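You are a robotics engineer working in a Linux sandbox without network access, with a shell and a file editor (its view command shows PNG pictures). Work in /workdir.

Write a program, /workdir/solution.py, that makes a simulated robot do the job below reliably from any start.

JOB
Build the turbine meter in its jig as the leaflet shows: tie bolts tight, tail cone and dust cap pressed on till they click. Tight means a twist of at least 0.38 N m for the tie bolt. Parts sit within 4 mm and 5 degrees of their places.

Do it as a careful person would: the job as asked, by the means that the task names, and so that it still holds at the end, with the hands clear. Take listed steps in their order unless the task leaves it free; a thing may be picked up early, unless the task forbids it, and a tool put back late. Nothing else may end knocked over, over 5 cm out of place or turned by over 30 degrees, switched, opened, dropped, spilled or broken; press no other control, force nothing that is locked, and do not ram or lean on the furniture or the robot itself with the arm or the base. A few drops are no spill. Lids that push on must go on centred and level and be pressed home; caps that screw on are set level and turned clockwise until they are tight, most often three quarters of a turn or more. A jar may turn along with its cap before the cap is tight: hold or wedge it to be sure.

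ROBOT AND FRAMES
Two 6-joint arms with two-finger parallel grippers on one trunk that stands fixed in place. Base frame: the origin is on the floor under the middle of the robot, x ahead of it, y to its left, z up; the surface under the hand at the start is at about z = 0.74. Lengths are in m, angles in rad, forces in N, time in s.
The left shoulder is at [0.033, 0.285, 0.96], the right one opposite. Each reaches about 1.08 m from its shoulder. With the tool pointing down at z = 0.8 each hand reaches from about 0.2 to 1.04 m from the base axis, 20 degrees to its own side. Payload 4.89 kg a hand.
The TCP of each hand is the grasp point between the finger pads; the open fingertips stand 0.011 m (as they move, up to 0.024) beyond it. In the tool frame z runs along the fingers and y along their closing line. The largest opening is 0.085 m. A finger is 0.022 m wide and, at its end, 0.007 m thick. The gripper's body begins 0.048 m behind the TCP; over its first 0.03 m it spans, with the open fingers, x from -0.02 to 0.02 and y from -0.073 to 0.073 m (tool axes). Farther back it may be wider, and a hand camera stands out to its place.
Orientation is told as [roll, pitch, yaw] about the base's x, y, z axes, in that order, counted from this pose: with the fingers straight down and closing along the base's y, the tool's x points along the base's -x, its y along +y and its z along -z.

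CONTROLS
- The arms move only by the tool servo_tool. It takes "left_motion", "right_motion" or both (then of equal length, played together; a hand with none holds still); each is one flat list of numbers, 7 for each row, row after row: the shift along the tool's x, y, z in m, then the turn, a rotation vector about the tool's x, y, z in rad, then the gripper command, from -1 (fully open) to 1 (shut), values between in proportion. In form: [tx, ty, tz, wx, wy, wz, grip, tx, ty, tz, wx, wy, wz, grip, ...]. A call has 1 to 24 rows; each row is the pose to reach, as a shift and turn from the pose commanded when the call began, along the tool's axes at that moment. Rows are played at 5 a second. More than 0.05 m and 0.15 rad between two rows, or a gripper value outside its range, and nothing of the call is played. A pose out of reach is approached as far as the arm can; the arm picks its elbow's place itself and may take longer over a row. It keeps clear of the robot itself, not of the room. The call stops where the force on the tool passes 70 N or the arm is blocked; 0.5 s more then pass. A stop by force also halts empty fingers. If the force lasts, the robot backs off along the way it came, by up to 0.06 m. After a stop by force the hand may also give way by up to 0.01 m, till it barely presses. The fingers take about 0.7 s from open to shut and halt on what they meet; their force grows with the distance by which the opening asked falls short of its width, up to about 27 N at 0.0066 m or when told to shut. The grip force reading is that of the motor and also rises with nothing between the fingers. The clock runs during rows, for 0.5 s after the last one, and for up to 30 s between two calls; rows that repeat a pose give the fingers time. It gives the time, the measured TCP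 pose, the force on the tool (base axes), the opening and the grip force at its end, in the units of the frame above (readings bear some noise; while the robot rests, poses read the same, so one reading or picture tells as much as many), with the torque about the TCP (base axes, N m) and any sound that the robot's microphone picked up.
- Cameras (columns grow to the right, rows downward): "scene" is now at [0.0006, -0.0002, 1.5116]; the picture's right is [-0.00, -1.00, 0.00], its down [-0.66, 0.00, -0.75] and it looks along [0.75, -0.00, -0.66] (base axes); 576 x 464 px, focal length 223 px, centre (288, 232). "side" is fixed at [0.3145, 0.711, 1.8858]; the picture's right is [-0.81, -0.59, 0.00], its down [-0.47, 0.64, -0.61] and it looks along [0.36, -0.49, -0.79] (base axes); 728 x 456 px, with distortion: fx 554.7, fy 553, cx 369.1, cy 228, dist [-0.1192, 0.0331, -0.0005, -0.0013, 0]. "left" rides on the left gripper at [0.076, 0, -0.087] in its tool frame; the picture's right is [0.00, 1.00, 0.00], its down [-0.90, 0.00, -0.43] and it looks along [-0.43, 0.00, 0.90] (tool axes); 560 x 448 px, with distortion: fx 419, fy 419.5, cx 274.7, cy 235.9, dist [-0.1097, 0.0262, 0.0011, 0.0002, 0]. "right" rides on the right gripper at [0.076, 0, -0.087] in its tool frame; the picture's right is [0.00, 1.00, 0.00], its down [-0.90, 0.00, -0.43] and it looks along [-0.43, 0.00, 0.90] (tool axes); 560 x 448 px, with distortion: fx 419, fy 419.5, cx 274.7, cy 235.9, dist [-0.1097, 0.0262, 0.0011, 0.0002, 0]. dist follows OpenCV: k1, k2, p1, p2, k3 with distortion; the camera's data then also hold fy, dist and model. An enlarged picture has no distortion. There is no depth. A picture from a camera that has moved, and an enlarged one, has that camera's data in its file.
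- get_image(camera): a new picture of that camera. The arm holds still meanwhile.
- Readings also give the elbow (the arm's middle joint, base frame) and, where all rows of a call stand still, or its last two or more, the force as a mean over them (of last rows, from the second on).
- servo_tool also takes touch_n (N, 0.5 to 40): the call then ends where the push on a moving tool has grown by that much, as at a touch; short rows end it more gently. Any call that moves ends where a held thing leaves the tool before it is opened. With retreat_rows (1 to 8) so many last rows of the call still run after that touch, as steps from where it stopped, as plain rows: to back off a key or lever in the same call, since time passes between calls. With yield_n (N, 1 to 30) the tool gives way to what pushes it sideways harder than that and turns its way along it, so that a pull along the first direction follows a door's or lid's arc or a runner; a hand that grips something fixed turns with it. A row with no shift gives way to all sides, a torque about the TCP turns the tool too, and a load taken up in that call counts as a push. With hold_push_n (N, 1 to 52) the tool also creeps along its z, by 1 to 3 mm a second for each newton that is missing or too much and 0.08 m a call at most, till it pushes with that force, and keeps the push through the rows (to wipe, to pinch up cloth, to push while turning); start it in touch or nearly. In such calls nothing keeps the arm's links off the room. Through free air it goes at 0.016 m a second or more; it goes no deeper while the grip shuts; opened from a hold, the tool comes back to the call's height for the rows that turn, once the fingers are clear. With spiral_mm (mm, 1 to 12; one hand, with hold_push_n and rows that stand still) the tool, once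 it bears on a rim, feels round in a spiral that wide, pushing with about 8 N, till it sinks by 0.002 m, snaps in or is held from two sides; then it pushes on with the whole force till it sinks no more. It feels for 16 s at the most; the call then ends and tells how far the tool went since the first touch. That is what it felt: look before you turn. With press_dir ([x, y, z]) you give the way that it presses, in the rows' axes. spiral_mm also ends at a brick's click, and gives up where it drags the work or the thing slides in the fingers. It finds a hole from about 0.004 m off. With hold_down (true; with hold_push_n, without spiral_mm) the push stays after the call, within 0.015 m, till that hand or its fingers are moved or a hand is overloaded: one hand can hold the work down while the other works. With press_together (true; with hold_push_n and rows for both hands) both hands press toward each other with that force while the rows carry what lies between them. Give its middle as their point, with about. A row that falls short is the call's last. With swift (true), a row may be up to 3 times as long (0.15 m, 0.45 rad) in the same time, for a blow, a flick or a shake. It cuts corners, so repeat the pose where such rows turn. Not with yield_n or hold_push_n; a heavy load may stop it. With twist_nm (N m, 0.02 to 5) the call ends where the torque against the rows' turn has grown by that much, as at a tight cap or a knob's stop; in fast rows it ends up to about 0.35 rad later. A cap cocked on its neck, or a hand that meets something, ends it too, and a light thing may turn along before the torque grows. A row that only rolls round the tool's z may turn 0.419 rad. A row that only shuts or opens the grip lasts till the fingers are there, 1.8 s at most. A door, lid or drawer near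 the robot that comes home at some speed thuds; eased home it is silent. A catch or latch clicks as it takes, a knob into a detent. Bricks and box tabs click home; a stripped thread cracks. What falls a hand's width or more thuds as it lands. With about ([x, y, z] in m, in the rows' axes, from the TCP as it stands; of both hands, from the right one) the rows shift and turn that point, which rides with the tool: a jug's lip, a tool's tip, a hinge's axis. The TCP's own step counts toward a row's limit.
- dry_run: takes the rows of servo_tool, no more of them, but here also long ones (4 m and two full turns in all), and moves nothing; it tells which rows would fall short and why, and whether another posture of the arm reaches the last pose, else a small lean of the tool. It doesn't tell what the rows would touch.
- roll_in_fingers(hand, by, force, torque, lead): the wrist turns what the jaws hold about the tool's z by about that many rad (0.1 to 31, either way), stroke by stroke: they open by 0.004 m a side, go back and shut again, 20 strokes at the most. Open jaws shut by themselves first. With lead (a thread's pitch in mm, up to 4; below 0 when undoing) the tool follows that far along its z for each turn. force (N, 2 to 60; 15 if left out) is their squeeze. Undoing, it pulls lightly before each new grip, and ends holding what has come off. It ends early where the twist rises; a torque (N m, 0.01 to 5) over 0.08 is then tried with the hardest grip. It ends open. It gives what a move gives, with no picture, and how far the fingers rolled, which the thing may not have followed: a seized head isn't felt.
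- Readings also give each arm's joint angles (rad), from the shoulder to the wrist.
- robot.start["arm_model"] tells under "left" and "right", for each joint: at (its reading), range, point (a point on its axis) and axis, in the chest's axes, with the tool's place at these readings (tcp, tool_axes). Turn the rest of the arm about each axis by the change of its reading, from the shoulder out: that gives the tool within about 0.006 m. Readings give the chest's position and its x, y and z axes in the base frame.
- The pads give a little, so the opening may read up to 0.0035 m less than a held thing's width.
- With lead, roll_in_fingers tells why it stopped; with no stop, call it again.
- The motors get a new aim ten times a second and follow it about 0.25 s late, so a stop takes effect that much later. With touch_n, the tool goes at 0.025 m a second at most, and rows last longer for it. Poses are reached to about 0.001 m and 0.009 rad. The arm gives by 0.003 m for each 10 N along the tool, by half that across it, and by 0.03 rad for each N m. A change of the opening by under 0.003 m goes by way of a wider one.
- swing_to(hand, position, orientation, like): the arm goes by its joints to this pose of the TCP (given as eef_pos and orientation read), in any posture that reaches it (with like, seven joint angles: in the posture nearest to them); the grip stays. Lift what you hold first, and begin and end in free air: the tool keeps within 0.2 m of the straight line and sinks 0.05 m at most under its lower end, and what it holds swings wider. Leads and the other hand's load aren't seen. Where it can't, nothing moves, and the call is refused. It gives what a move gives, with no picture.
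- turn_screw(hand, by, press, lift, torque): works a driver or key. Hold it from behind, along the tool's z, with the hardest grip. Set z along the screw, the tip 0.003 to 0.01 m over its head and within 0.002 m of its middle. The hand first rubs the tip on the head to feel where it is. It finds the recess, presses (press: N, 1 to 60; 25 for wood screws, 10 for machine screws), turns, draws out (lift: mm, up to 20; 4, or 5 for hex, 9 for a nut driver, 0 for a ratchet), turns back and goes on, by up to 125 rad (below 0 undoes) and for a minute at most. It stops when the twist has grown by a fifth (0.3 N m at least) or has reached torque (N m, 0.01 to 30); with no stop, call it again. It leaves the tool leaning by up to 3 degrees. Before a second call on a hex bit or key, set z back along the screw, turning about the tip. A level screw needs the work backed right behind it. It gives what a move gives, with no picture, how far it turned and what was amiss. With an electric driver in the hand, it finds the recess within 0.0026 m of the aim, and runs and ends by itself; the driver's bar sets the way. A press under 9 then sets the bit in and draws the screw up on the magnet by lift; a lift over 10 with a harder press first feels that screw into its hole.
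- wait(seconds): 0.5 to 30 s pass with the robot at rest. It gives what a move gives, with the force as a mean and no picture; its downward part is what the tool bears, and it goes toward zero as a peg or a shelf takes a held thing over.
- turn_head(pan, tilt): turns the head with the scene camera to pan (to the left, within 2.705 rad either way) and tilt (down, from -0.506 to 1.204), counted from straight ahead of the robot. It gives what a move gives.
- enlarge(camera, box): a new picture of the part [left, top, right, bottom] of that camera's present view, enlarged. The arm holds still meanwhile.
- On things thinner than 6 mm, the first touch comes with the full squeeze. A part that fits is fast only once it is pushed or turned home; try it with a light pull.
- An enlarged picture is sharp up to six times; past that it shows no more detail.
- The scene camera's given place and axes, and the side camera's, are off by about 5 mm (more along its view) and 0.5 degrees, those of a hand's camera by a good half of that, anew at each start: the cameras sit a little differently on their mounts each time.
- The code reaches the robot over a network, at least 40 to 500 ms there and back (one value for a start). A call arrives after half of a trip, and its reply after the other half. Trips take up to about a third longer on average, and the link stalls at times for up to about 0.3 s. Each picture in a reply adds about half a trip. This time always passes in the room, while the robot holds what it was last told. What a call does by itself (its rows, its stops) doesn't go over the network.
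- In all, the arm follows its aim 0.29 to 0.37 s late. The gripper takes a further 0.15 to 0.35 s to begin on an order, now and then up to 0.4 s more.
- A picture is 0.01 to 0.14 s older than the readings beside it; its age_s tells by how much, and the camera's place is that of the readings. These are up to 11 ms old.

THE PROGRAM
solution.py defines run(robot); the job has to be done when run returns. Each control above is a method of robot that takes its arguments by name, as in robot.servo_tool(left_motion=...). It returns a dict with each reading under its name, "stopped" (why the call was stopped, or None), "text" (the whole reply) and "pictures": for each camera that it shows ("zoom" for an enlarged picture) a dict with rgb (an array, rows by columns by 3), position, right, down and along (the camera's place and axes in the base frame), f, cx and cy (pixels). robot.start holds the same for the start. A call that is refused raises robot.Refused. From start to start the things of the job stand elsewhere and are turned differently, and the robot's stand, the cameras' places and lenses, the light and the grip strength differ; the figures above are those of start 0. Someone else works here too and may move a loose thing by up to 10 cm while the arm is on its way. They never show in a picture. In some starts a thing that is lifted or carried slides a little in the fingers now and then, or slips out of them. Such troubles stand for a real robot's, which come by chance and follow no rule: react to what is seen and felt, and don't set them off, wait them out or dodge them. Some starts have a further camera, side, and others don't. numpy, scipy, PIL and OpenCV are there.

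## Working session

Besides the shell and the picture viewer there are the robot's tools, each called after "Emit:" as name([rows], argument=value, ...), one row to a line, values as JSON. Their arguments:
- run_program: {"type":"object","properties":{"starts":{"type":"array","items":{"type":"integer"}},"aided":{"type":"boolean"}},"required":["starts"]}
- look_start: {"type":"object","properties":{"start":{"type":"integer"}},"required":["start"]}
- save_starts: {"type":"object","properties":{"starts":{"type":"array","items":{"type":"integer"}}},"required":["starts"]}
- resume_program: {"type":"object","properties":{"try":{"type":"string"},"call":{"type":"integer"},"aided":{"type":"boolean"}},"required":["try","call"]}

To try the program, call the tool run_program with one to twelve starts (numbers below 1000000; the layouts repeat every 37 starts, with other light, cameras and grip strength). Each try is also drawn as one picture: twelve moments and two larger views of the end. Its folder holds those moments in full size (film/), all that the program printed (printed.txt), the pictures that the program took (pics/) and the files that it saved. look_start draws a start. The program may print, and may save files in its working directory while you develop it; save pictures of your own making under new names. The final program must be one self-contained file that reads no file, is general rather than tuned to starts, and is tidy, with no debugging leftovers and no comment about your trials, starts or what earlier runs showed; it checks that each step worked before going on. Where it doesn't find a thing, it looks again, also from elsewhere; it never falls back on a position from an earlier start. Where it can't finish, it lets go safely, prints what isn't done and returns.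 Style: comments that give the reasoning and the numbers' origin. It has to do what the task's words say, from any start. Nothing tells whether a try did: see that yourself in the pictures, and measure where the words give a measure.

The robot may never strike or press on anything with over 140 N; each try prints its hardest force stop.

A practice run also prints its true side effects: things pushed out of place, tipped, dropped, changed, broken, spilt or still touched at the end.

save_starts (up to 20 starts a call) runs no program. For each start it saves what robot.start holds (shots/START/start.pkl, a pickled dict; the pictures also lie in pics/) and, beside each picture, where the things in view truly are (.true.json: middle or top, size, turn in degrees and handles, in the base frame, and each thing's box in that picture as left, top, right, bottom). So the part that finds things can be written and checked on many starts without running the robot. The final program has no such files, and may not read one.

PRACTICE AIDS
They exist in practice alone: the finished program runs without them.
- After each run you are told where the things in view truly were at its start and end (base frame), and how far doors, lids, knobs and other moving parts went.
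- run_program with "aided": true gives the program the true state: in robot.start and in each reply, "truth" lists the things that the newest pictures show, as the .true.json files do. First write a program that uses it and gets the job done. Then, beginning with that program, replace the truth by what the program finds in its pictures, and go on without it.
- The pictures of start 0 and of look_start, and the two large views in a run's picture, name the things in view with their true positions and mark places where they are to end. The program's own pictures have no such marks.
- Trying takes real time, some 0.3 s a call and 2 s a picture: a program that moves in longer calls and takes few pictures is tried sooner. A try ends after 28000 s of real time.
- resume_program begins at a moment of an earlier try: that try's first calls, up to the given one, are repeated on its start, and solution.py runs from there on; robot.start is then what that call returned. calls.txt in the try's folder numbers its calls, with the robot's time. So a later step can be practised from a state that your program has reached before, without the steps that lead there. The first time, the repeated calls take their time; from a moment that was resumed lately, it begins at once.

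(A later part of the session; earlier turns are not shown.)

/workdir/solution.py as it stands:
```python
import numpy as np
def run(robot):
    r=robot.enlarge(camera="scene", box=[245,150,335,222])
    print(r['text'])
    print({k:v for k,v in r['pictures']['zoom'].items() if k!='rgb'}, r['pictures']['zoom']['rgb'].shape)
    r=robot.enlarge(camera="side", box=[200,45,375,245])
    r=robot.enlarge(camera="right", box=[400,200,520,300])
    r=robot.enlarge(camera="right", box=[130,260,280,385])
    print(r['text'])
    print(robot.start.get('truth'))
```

View /workdir/runs/002_start0/film.png

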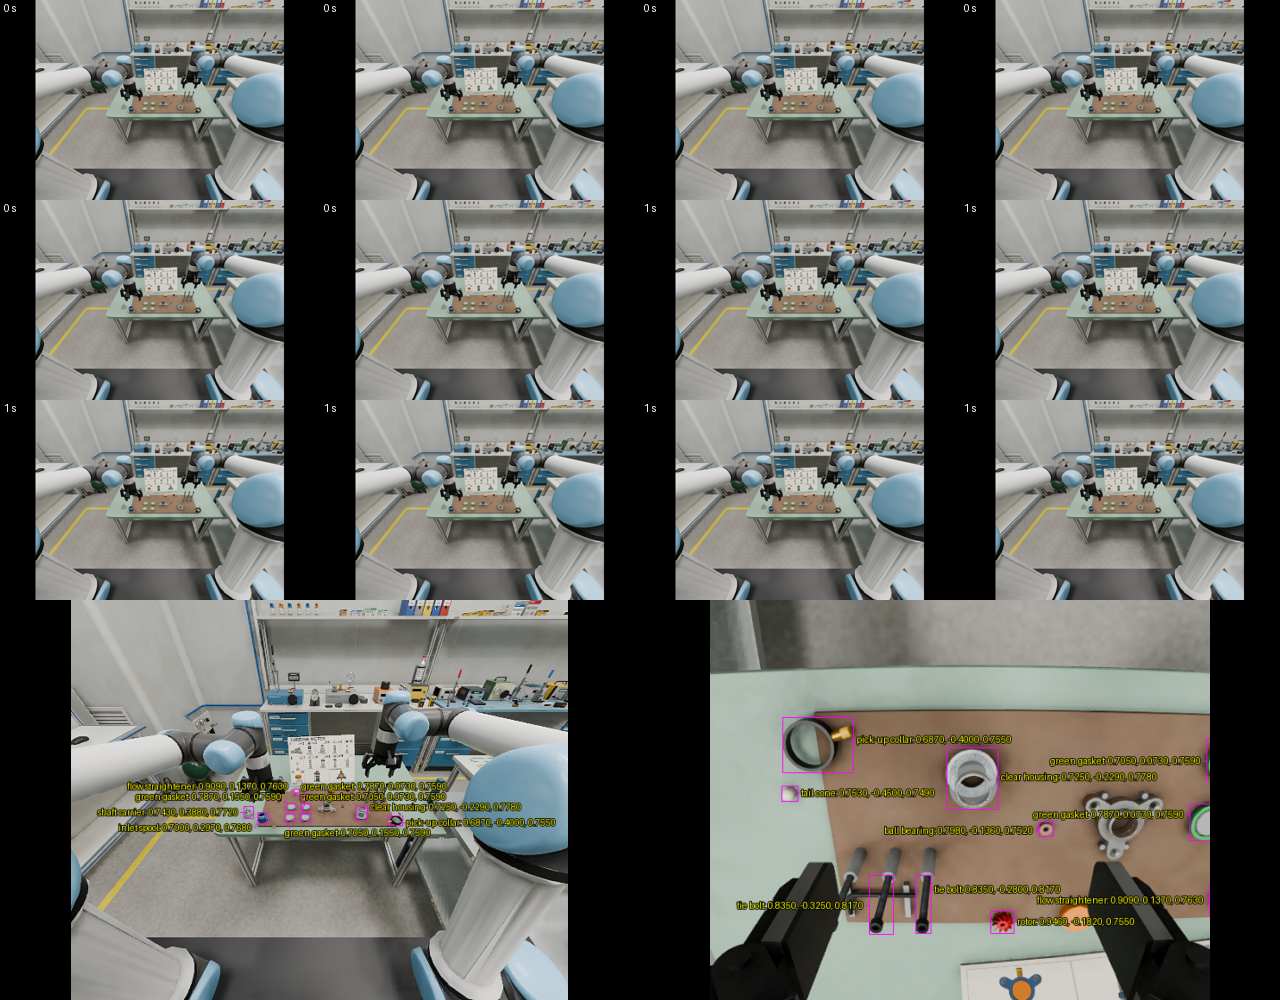

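View /workdir/runs/002_start0/pics/001_zoom.png

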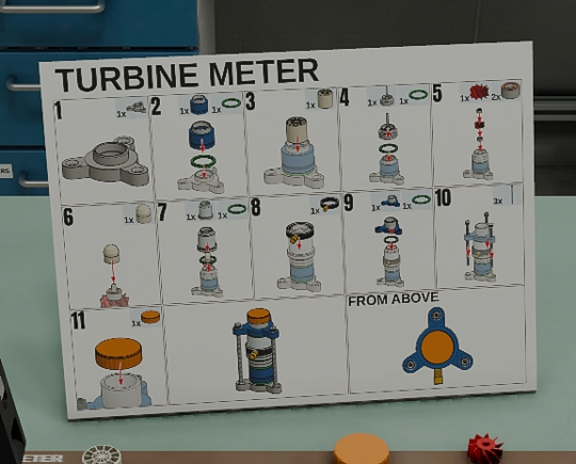

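View /workdir/runs/002_start0/pics/003_zoom.png

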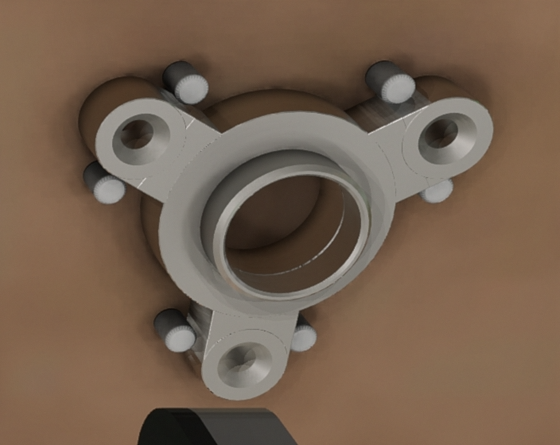

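View /workdir/runs/002_start0/pics/004_zoom.png

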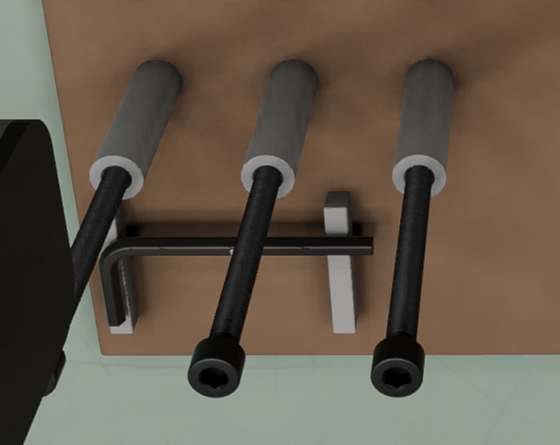

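```bash
mkdir -p /workdir/dev && cd /workdir && cat > dev/lib0.py <<'E'
import numpy as np, cv2
from scipy.spatial.transform import Rotation as Rot
R0=np.diag([-1.,1.,-1.])
def ori2R(o): return Rot.from_euler('xyz',o).as_matrix()@R0
def R2ori(R): return Rot.from_matrix(R@R0).as_euler('xyz')
class Arm:
    def __init__(s,robot,side):
        s.r=robot; s.side=side; s.last=robot.start
        s.p=np.array(robot.start[side+'_eef_pos']); s.R=ori2R(robot.start[side+'_orientation']); s.g=-1.
    def move(s,p=None,R=None,g=None,step=0.04,astep=0.12,**kw):
        p=s.p if p is None else np.array(p,float); R=s.R if R is None else R; g=s.g if g is None else g
        rv=Rot.from_matrix(s.R.T@R).as_rotvec(); d=p-s.p
        n=max(1,int(np.ceil(max(np.linalg.norm(d)/step,np.linalg.norm(rv)/astep))))
        P=[(s.p+d*k/n, s.R@Rot.from_rotvec(rv*k/n).as_matrix()) for k in range(1,n+1)]
        while P:
            c,P=P[:24],P[24:]
            rows=[]
            for q,Q in c: rows+=[*(s.R.T@(q-s.p)),*Rot.from_matrix(s.R.T@Q).as_rotvec(),g]
            r=s.r.servo_tool(**{s.side+'_motion':[float(x) for x in rows]},**kw)
            s.p,s.R=c[-1]; s.g=g; s.last=r
            if r['stopped']:
                s.p=np.array(r[s.side+'_eef_pos']); s.R=ori2R(r[s.side+'_orientation']); break
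        return r
def project(c,P):
    P=np.atleast_2d(P)-c['position']
    z=P@c['along']; x=P@c['right']/z; y=P@c['down']/z
    if 'dist' in c:
        k1,k2,p1,p2,k3=c['dist']; r2=x*x+y*y; k=1+k1*r2+k2*r2*r2+k3*r2**3
        x,y=x*k+2*p1*x*y+p2*(r2+2*x*x), y*k+p1*(r2+2*y*y)+2*p2*x*y
    return np.stack([c['f']*x+c['cx'],c.get('fy',c['f'])*y+c['cy']],-1)
E
cat dev/lib0.py > solution.py; cat >> solution.py <<'E'
def run(robot):
    a=Arm(robot,'right')
    r=a.move([0.80,-0.03,1.03],ori2R([0,-0.55,0]))
    print(r['text']); print(r.keys(), r['pictures'].keys())
    r=robot.get_image(camera='right')
    print(r['text']); print(r.keys())
    for y in (60,150,240):
        for x in (60,200,340):
            robot.enlarge(camera='right',box=[x,y,x+160,y+128])
E
```

```text
(no output)
```

Emit:
run_program(starts=[0], aided=true)

```text
start 0: the program ran to its end; ended at 5 s after 11 calls; force stops 0; side effects: none; picture: runs/003_start0/film.png
truly, at the start (base frame, m): green gasket middle [0.705, 0.155, 0.759], turned -90.0 degrees; green gasket middle [0.705, 0.073, 0.759], turned -90.0 degrees; green gasket middle [0.787, 0.155, 0.759], turned -90.0 degrees; green gasket middle [0.787, 0.073, 0.759], turned -90.0 degrees; inlet spool middle [0.7, 0.297, 0.768], turned 18.0 degrees; flow straightener middle [0.909, 0.137, 0.763], turned 146.0 degrees; shaft carrier middle [0.743, 0.388, 0.772], turned -89.0 degrees; ball bearing middle [0.649, 0.23, 0.748], turned -86.0 degrees; ball bearing middle [0.798, -0.136, 0.752], turned 86.0 degrees; rotor middle [0.946, -0.182, 0.755], turned -176.0 degrees; clear housing middle [0.725, -0.229, 0.778], turned -117.0 degrees; pick-up collar middle [0.687, -0.4, 0.755], turned -162.0 degrees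; outlet flange middle [0.947, 0.293, 0.766], turned 29.0 degrees; tail cone middle [0.753, -0.45, 0.749], turned -80.0 degrees; tie bolt middle [0.835, -0.28, 0.817], turned -90.0 degrees; tie bolt middle [0.835, -0.325, 0.817], turned -90.0 degrees
truly, at the end (base frame, m): green gasket middle [0.705, 0.155, 0.759], turned -90.0 degrees; green gasket middle [0.705, 0.073, 0.759], turned -90.0 degrees; green gasket middle [0.787, 0.155, 0.759], turned -90.0 degrees; green gasket middle [0.787, 0.073, 0.759], turned -90.0 degrees; inlet spool middle [0.7, 0.297, 0.768], turned 18.0 degrees; flow straightener middle [0.909, 0.137, 0.763], turned 146.0 degrees; shaft carrier middle [0.743, 0.388, 0.772], turned -89.0 degrees; ball bearing middle [0.649, 0.23, 0.748], turned -86.0 degrees; ball bearing middle [0.798, -0.136, 0.752], turned 86.0 degrees; rotor middle [0.946, -0.182, 0.755], turned -176.0 degrees; clear housing middle [0.725, -0.229, 0.778], turned -117.0 degrees; pick-up collar middle [0.687, -0.4, 0.755], turned -162.0 degrees; outlet flange middle [0.947, 0.293, 0.766], turned 29.0 degrees; tail cone middle [0.753, -0.45, 0.749], turned -80.0 degrees; tie bolt middle [0.835, -0.28, 0.817], turned -90.0 degrees; tie bolt middle [0.835, -0.325, 0.817], turned -90.0 degrees
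clock: 2.4
left_eef_pos: [0.5278, 0.1892, 1.0455]
left_orientation: [0.0, 0.0, 0.0]
left_wrist_force: [-0.8, -0.7, 0.6]
left_moment: [0.04, 0.02, -0.01]
left_grip_width: 0.0851
left_grasp_force: 0.0
left_joint angles: [0.199, 0.058, 0.0, 1.765, 1.82, 1.571, 0.199]
left_elbow: [0.082, 0.4091, 1.3827]
right_eef_pos: [0.8006, -0.0293, 1.031]
right_orientation: [0.0, -0.548, 0.002]
right_wrist_force: [0.4, 0.4, 0.0]
right_moment: [0.02, -0.04, 0.03]
right_grip_width: 0.0853
right_grasp_force: 0.0
right_joint angles: [0.38, 0.639, 0.0, 1.223, 2.377, 1.766, 0.328]
right_elbow: [0.2947, -0.318, 1.3012]
right joints allow a turn about the tool's z of: [2.618, -3.316]
chest position: [0.0, -0.0001, 0.96]
chest axes: [[1.0, 0.0001, 0.0], [-0.0001, 1.0, 0.0001], [0.0, -0.0001, 1.0]]
head pan, tilt: [-0.003, 0.726]
dict_keys(['stopped', 'text', 'clock', 'left_eef_pos', 'left_orientation', 'left_wrist_force', 'left_moment', 'left_grip_width', 'left_grasp_force', 'left_joint angles', 'left_elbow', 'right_eef_pos', 'right_orientation', 'right_wrist_force', 'right_moment', 'right_grip_width', 'right_grasp_force', 'right_joint angles', 'right_elbow', "right joints allow a turn about the tool's z of", 'chest position', 'chest axes', 'head pan, tilt', 'truth', 'pictures']) dict_keys([])
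taken
dict_keys(['stopped', 'text', 'taken', 'truth', 'pictures'])
```

```bash
cd /workdir && ls runs/003_start0/pics; cat > dev/mont.py <<'E'
import sys,cv2,numpy as np
def mont(files,cols,out,scale=1.0,label=True):
    ims=[cv2.imread(f) if isinstance(f,str) else f for f in files]
    h=max(i.shape[0] for i in ims); w=max(i.shape[1] for i in ims)
    rows=-(-len(ims)//cols)
    M=np.zeros((rows*h,cols*w,3),np.uint8)
    for k,i in enumerate(ims):
        i=i.copy()
        if label and isinstance(files[k],str): cv2.putText(i,'/'.join(files[k].split('/')[-3::2]),(4,16),0,0.5,(0,255,255),1)
        M[k//cols*h:k//cols*h+i.shape[0],k%cols*w:k%cols*w+i.shape[1]]=i
    if scale!=1: M=cv2.resize(M,None,fx=scale,fy=scale,interpolation=cv2.INTER_AREA)
    cv2.imwrite(out,M)
if __name__=='__main__':
    mont(sys.argv[4:],int(sys.argv[2]),sys.argv[1],float(sys.argv[3]))
E
python3 dev/mont.py /tmp/m.png 3 1 runs/003_start0/pics/*zoom.png
```

```text
000_left.json
000_left.png
000_right.json
000_right.png
000_scene.json
000_scene.png
000_side.json
000_side.png
002_right.json
002_right.png
003_zoom.json
003_zoom.png
004_zoom.json
004_zoom.png
005_zoom.json
005_zoom.png
006_zoom.json
006_zoom.png
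007_zoom.json
007_zoom.png
008_zoom.json
008_zoom.png
009_zoom.json
009_zoom.png
010_zoom.json
010_zoom.png
011_zoom.json
011_zoom.png
```

View /tmp/m.png

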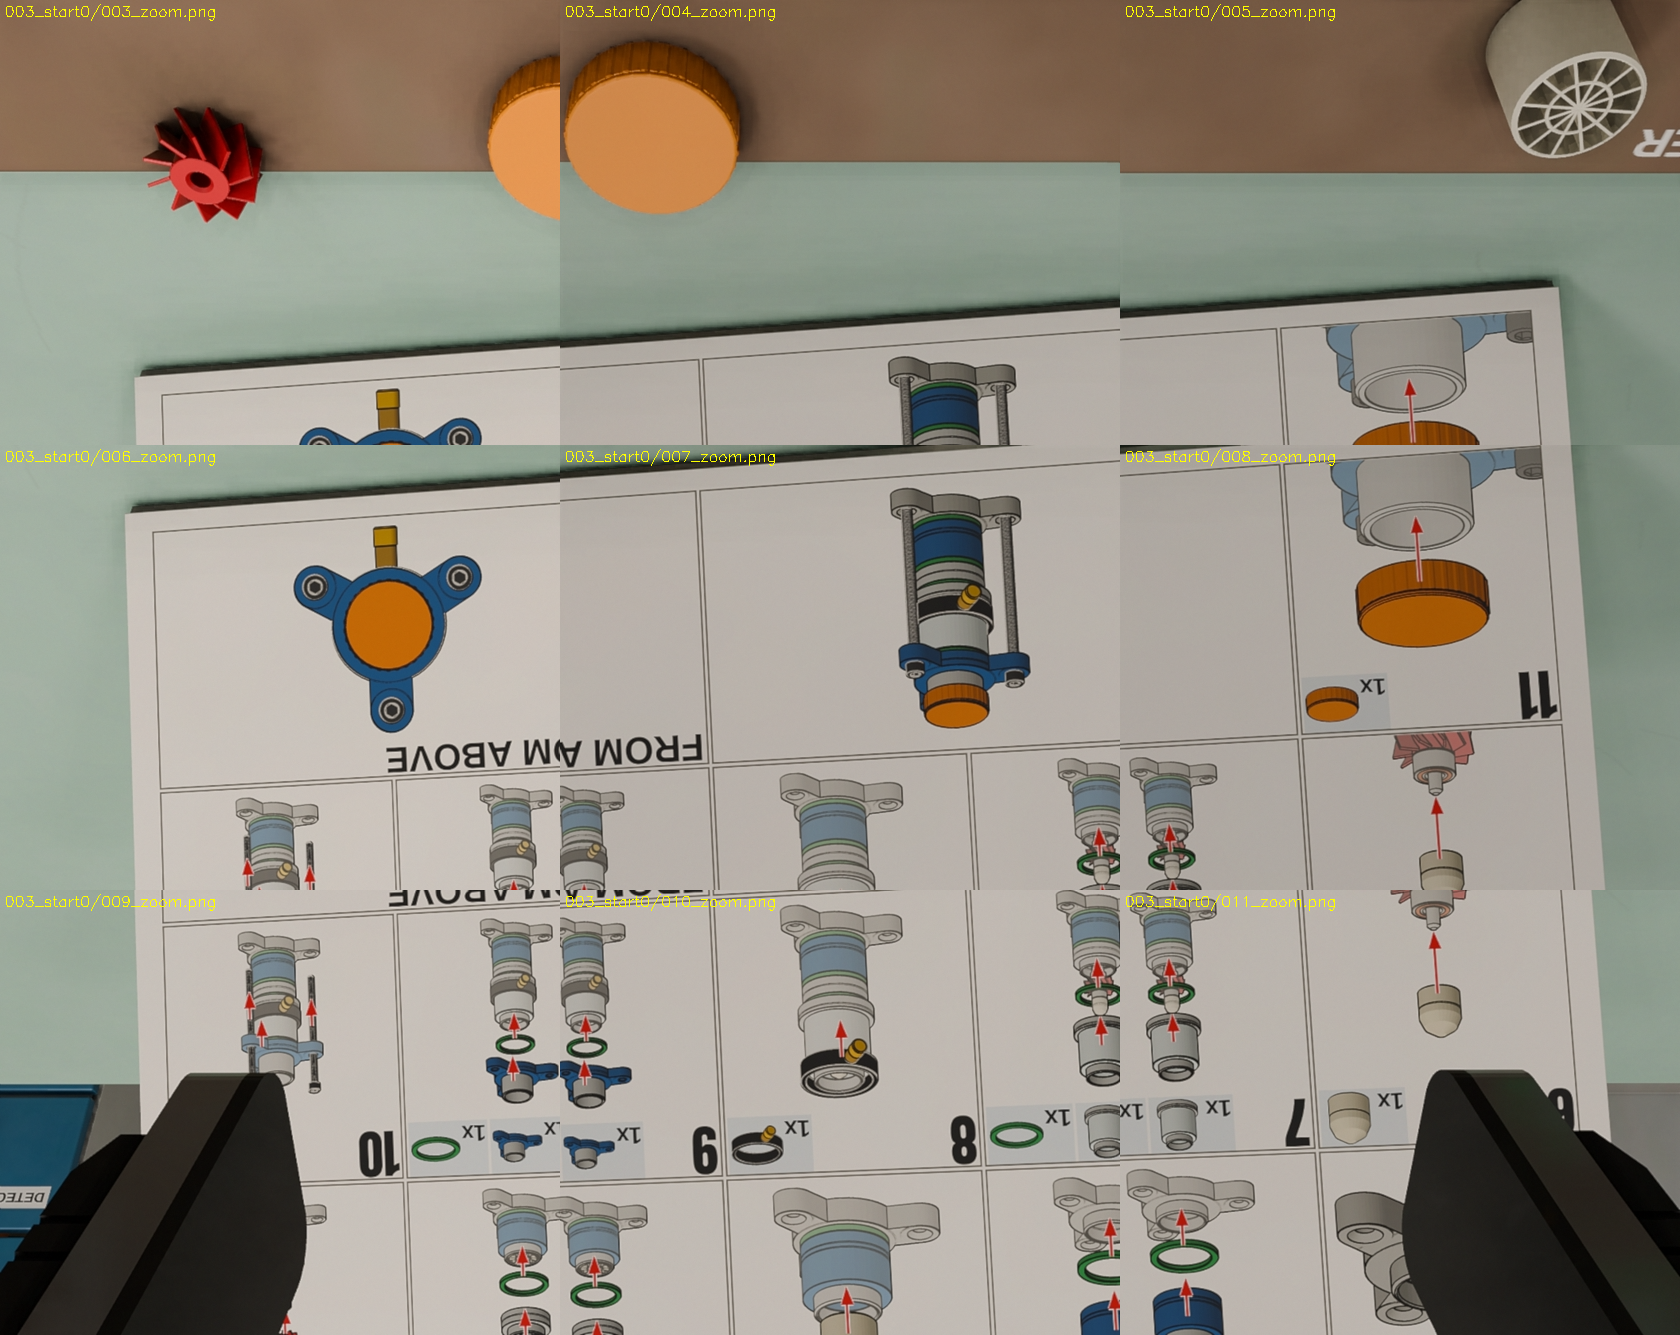

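```bash
cd /workdir && cat dev/lib0.py > solution.py; cat >> solution.py <<'E'
def zoom(robot,cam,c,P,size):
    uv=project(c,P)[0]; d=(np.array(P)-c['position'])@c['along']; h=max(size/2*c['f']/d,37.4)
    w=h*1.25
    x0=np.clip(uv[0]-w,0,560-2*w); y0=np.clip(uv[1]-h,0,448-2*h)
    return robot.enlarge(camera=cam,box=[float(x0),float(y0),float(x0+2*w),float(y0+2*h)])
def run(robot):
    a=Arm(robot,'right')
    r=a.move([0.84,-0.02,1.06],ori2R([0,-0.75,0]))
    r=robot.get_image(camera='right')
    for y in (60,160):
        for x in (40,160,280,400):
            robot.enlarge(camera='right',box=[x,y,x+140,y+112])
E
```

```text
(no output)
```

Emit:
run_program(starts=[0])

```text
start 0: the program ran to its end; ended at 4 s after 10 calls; force stops 0; side effects: none; picture: runs/004_start0/film.png
truly, at the start (base frame, m): green gasket middle [0.705, 0.155, 0.759], turned -90.0 degrees; green gasket middle [0.705, 0.073, 0.759], turned -90.0 degrees; green gasket middle [0.787, 0.155, 0.759], turned -90.0 degrees; green gasket middle [0.787, 0.073, 0.759], turned -90.0 degrees; inlet spool middle [0.7, 0.297, 0.768], turned 18.0 degrees; flow straightener middle [0.909, 0.137, 0.763], turned 146.0 degrees; shaft carrier middle [0.743, 0.388, 0.772], turned -89.0 degrees; ball bearing middle [0.649, 0.23, 0.748], turned -86.0 degrees; ball bearing middle [0.798, -0.136, 0.752], turned 86.0 degrees; rotor middle [0.946, -0.182, 0.755], turned -176.0 degrees; clear housing middle [0.725, -0.229, 0.778], turned -117.0 degrees; pick-up collar middle [0.687, -0.4, 0.755], turned -162.0 degrees; outlet flange middle [0.947, 0.293, 0.766], turned 29.0 degrees; tail cone middle [0.753, -0.45, 0.749], turned -80.0 degrees; tie bolt middle [0.835, -0.28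, 0.817], turned -90.0 degrees; tie bolt middle [0.835, -0.325, 0.817], turned -90.0 degrees
truly, at the end (base frame, m): green gasket middle [0.705, 0.155, 0.759], turned -90.0 degrees; green gasket middle [0.705, 0.073, 0.759], turned -90.0 degrees; green gasket middle [0.787, 0.155, 0.759], turned -90.0 degrees; green gasket middle [0.787, 0.073, 0.759], turned -90.0 degrees; inlet spool middle [0.7, 0.297, 0.768], turned 18.0 degrees; flow straightener middle [0.909, 0.137, 0.763], turned 146.0 degrees; shaft carrier middle [0.743, 0.388, 0.772], turned -89.0 degrees; ball bearing middle [0.649, 0.23, 0.748], turned -86.0 degrees; ball bearing middle [0.798, -0.136, 0.752], turned 86.0 degrees; rotor middle [0.946, -0.182, 0.755], turned -176.0 degrees; clear housing middle [0.725, -0.229, 0.778], turned -117.0 degrees; pick-up collar middle [0.687, -0.4, 0.755], turned -162.0 degrees; outlet flange middle [0.947, 0.293, 0.766], turned 29.0 degrees; tail cone middle [0.753, -0.45, 0.749], turned -80.0 degrees; tie bolt middle [0.835, -0.28, 0.817], turned -90.0 degrees; tie bolt middle [0.835, -0.325, 0.817], turned -90.0 degrees
```

```bash
cd /workdir && python3 - <<'E'
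import sys,glob,cv2
sys.path.insert(0,'dev')
from mont import mont
fs=sorted(glob.glob('runs/004_start0/pics/*zoom.png'))[::-1]+glob.glob('runs/004_start0/pics/002_right.png')
mont([cv2.imread(f)[::-1,::-1] for f in fs],4,'/tmp/m.png',0.9)
E
```

```text
(no output)
```

View /tmp/m.png

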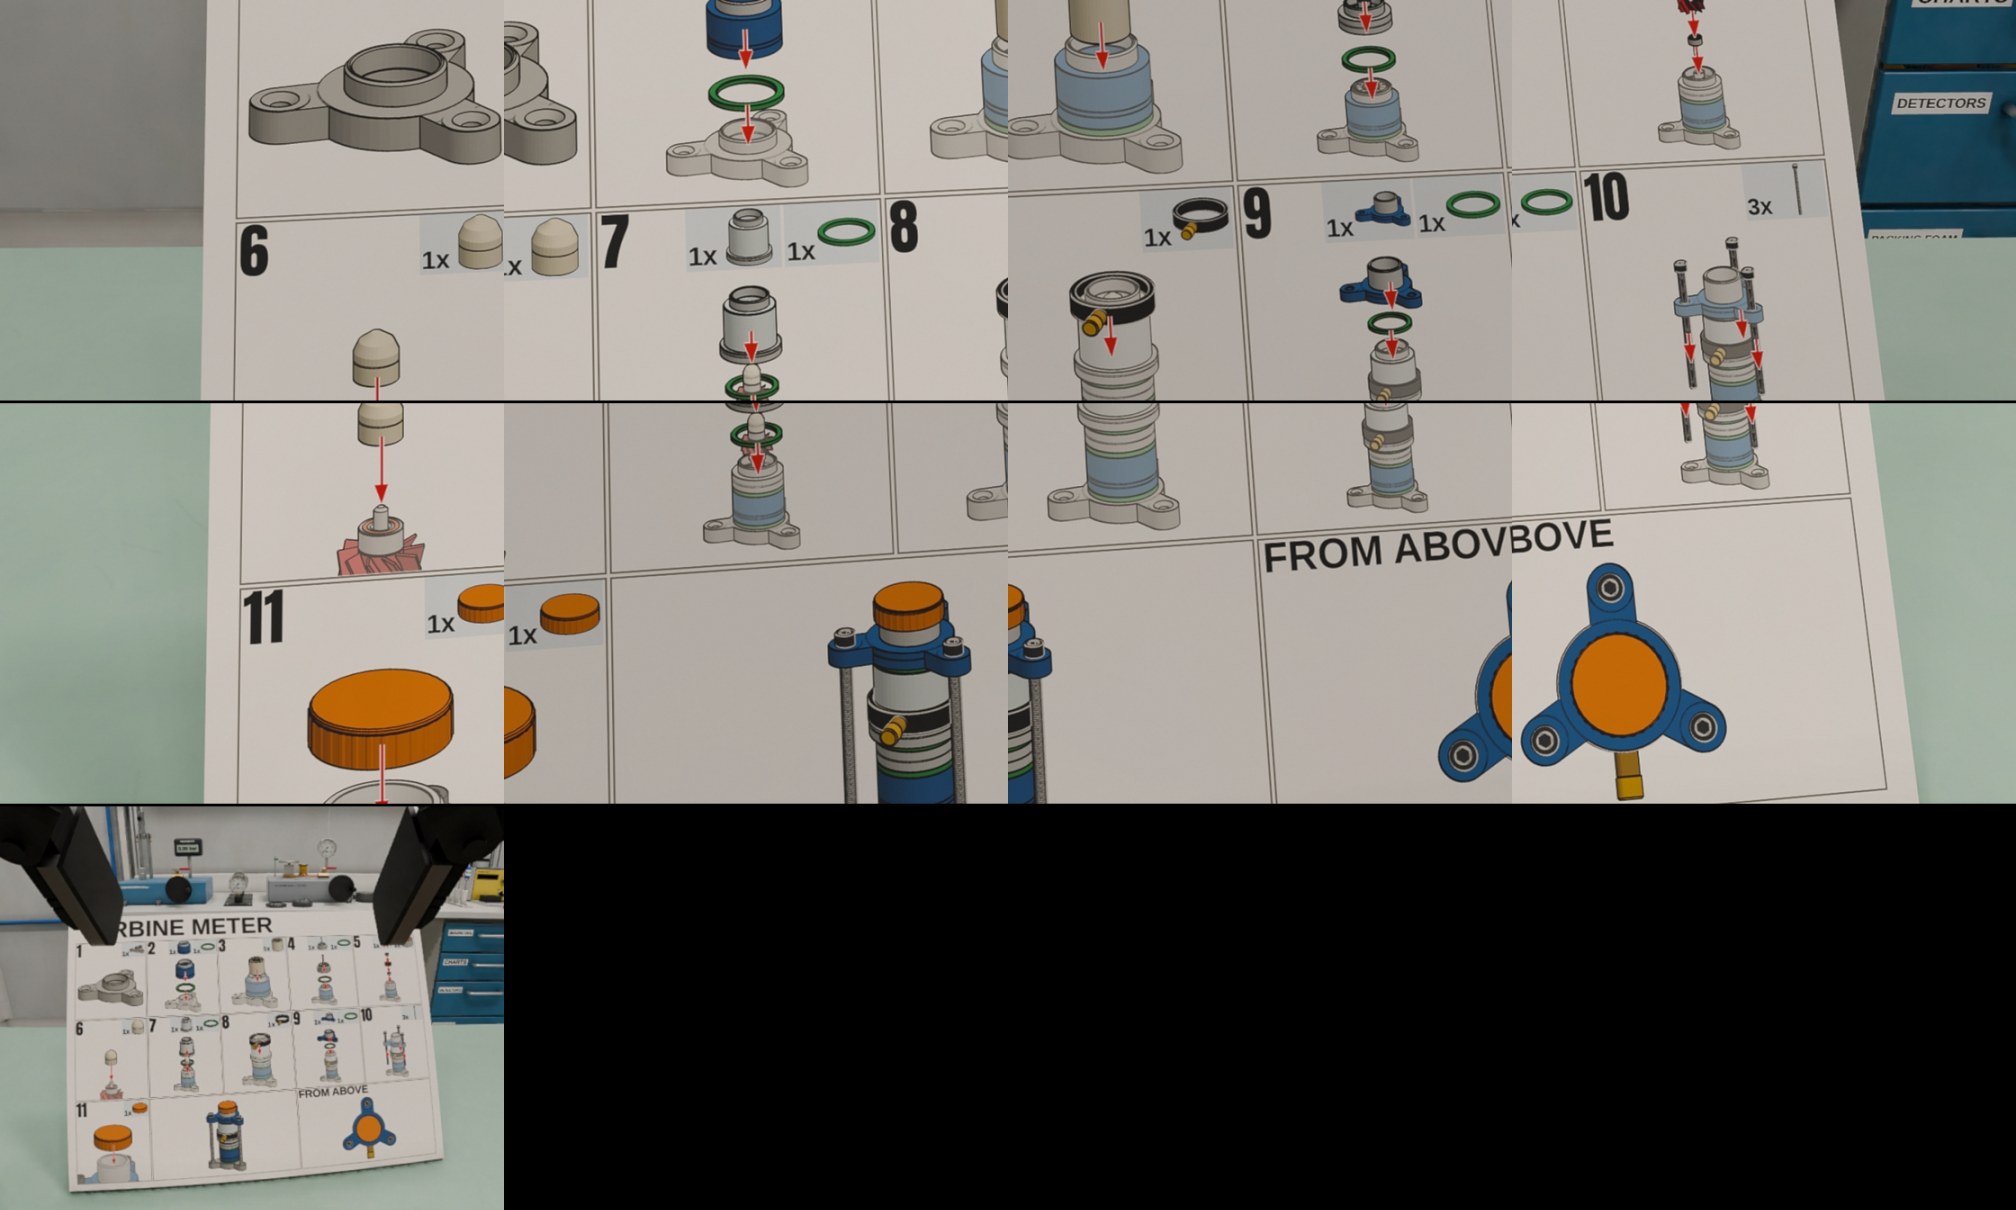

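```bash
cd /workdir && cat >> dev/lib0.py <<'E'
def zoom(robot,cam,c,P,size):
    uv=project(c,P)[0]; d=(np.array(P)-c['position'])@c['along']; h=max(size/2*c['f']/d,37.4)
    w=h*1.25
    x0=np.clip(uv[0]-w,0,560-2*w); y0=np.clip(uv[1]-h,0,448-2*h)
    return robot.enlarge(camera=cam,box=[float(x0),float(y0),float(x0+2*w),float(y0+2*h)])
CAMP=np.array([0.076,0,-0.087]); CAMD=np.array([-0.43,0,0.903])
def aim(P,R,dist):
    return np.array(P)-R@(CAMP+CAMD*dist)
E
cat dev/lib0.py > solution.py; cat >> solution.py <<'E'
def run(robot):
    a=Arm(robot,'right'); b=Arm(robot,'left')
    r=a.move([0.84,-0.02,1.08],ori2R([0,-0.85,0]))
    for x in (60,140,220,300,380):
        robot.enlarge(camera='right',box=[x,180,x+125,280])
    a.move([0.7,-0.2,1.05],ori2R([0,0,0]))
    things=[('right',(0.725,-0.229,0.778),0.1),('right',(0.687,-0.4,0.755),0.09),('right',(0.753,-0.45,0.749),0.04),('right',(0.798,-0.136,0.752),0.03),('right',(0.946,-0.182,0.755),0.05),('right',(0.80,-0.025,0.765),0.11),
      ('left',(0.705,0.155,0.759),0.07),('left',(0.7,0.297,0.768),0.08),('left',(0.743,0.388,0.772),0.09),('left',(0.909,0.137,0.763),0.06),('left',(0.947,0.293,0.766),0.11),('left',(0.649,0.23,0.748),0.03)]
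    for side,P,s in things:
        arm=a if side=='right' else b
        if side=='left' and a.p[1]>-0.2: a.move([0.6,-0.3,1.05],ori2R([0,0,0]))
        for pitch in (-0.55,0.3):
            R=ori2R([0,pitch,0])
            arm.move(aim(P,R,0.27 if pitch>0 else 0.33),R)
            c=robot.get_image(camera=side)['pictures'][side]
            zoom(robot,side,c,P,s)
E
```

```text
(no output)
```

Emit:
run_program(starts=[0], aided=true)

```text
start 0: the program ran to its end; ended at 79 s after 80 calls; force stops 0; side effects: none; picture: runs/005_start0/film.png
truly, at the start (base frame, m): green gasket middle [0.705, 0.155, 0.759], turned -90.0 degrees; green gasket middle [0.705, 0.073, 0.759], turned -90.0 degrees; green gasket middle [0.787, 0.155, 0.759], turned -90.0 degrees; green gasket middle [0.787, 0.073, 0.759], turned -90.0 degrees; inlet spool middle [0.7, 0.297, 0.768], turned 18.0 degrees; flow straightener middle [0.909, 0.137, 0.763], turned 146.0 degrees; shaft carrier middle [0.743, 0.388, 0.772], turned -89.0 degrees; ball bearing middle [0.649, 0.23, 0.748], turned -86.0 degrees; ball bearing middle [0.798, -0.136, 0.752], turned 86.0 degrees; rotor middle [0.946, -0.182, 0.755], turned -176.0 degrees; clear housing middle [0.725, -0.229, 0.778], turned -117.0 degrees; pick-up collar middle [0.687, -0.4, 0.755], turned -162.0 degrees; outlet flange middle [0.947, 0.293, 0.766], turned 29.0 degrees; tail cone middle [0.753, -0.45, 0.749], turned -80.0 degrees; tie bolt middle [0.835, -0.28, 0.817], turned -90.0 degrees; tie bolt middle [0.835, -0.325, 0.817], turned -90.0 degrees
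truly, at the end (base frame, m): green gasket middle [0.705, 0.155, 0.759], turned -90.0 degrees; green gasket middle [0.705, 0.073, 0.759], turned -90.0 degrees; green gasket middle [0.787, 0.155, 0.759], turned -90.0 degrees; green gasket middle [0.787, 0.073, 0.759], turned -90.0 degrees; inlet spool middle [0.7, 0.297, 0.768], turned 18.0 degrees; flow straightener middle [0.909, 0.137, 0.763], turned 146.0 degrees; shaft carrier middle [0.743, 0.388, 0.772], turned -89.0 degrees; ball bearing middle [0.649, 0.23, 0.748], turned -86.0 degrees; ball bearing middle [0.798, -0.136, 0.752], turned 86.0 degrees; rotor middle [0.946, -0.182, 0.755], turned -176.0 degrees; clear housing middle [0.725, -0.229, 0.778], turned -117.0 degrees; pick-up collar middle [0.687, -0.4, 0.755], turned -162.0 degrees; outlet flange middle [0.947, 0.293, 0.766], turned 29.0 degrees; tail cone middle [0.753, -0.45, 0.749], turned -80.0 degrees; tie bolt middle [0.835, -0.28, 0.817], turned -90.0 degrees; tie bolt middle [0.835, -0.325, 0.817], turned -90.0 degrees
```

```bash
cd /workdir && python3 - <<'E'
import sys,glob,cv2
sys.path.insert(0,'dev')
from mont import mont
fs=sorted(glob.glob('runs/005_start0/pics/*zoom.png'))
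print(fs)
mont([cv2.imread(f)[::-1,::-1][:,80:480] for f in fs[:5][::-1]],5,'/tmp/m0.png',0.8)
mont([cv2.imread(f)[::-1,::-1][:,40:520] for f in fs[5:17]],4,'/tmp/m1.png',0.8)
mont([cv2.imread(f)[::-1,::-1][:,40:520] for f in fs[17:]],4,'/tmp/m2.png',0.8)
E
```

```text
['runs/005_start0/pics/002_zoom.png', 'runs/005_start0/pics/003_zoom.png', 'runs/005_start0/pics/004_zoom.png', 'runs/005_start0/pics/005_zoom.png', 'runs/005_start0/pics/006_zoom.png', 'runs/005_start0/pics/011_zoom.png', 'runs/005_start0/pics/014_zoom.png', 'runs/005_start0/pics/018_zoom.png', 'runs/005_start0/pics/021_zoom.png', 'runs/005_start0/pics/025_zoom.png', 'runs/005_start0/pics/028_zoom.png', 'runs/005_start0/pics/032_zoom.png', 'runs/005_start0/pics/035_zoom.png', 'runs/005_start0/pics/039_zoom.png', 'runs/005_start0/pics/042_zoom.png', 'runs/005_start0/pics/046_zoom.png', 'runs/005_start0/pics/049_zoom.png', 'runs/005_start0/pics/054_zoom.png', 'runs/005_start0/pics/057_zoom.png', 'runs/005_start0/pics/061_zoom.png', 'runs/005_start0/pics/064_zoom.png', 'runs/005_start0/pics/068_zoom.png', 'runs/005_start0/pics/071_zoom.png', 'runs/005_start0/pics/075_zoom.png', 'runs/005_start0/pics/078_zoom.png', 'runs/005_start0/pics/082_zoom.png', 'runs/005_start0/pics/085_zoom.png', 'runs/005_start0/pics/089_zoom.png', 'runs/005_start0/pics/092_zoom.png']
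```

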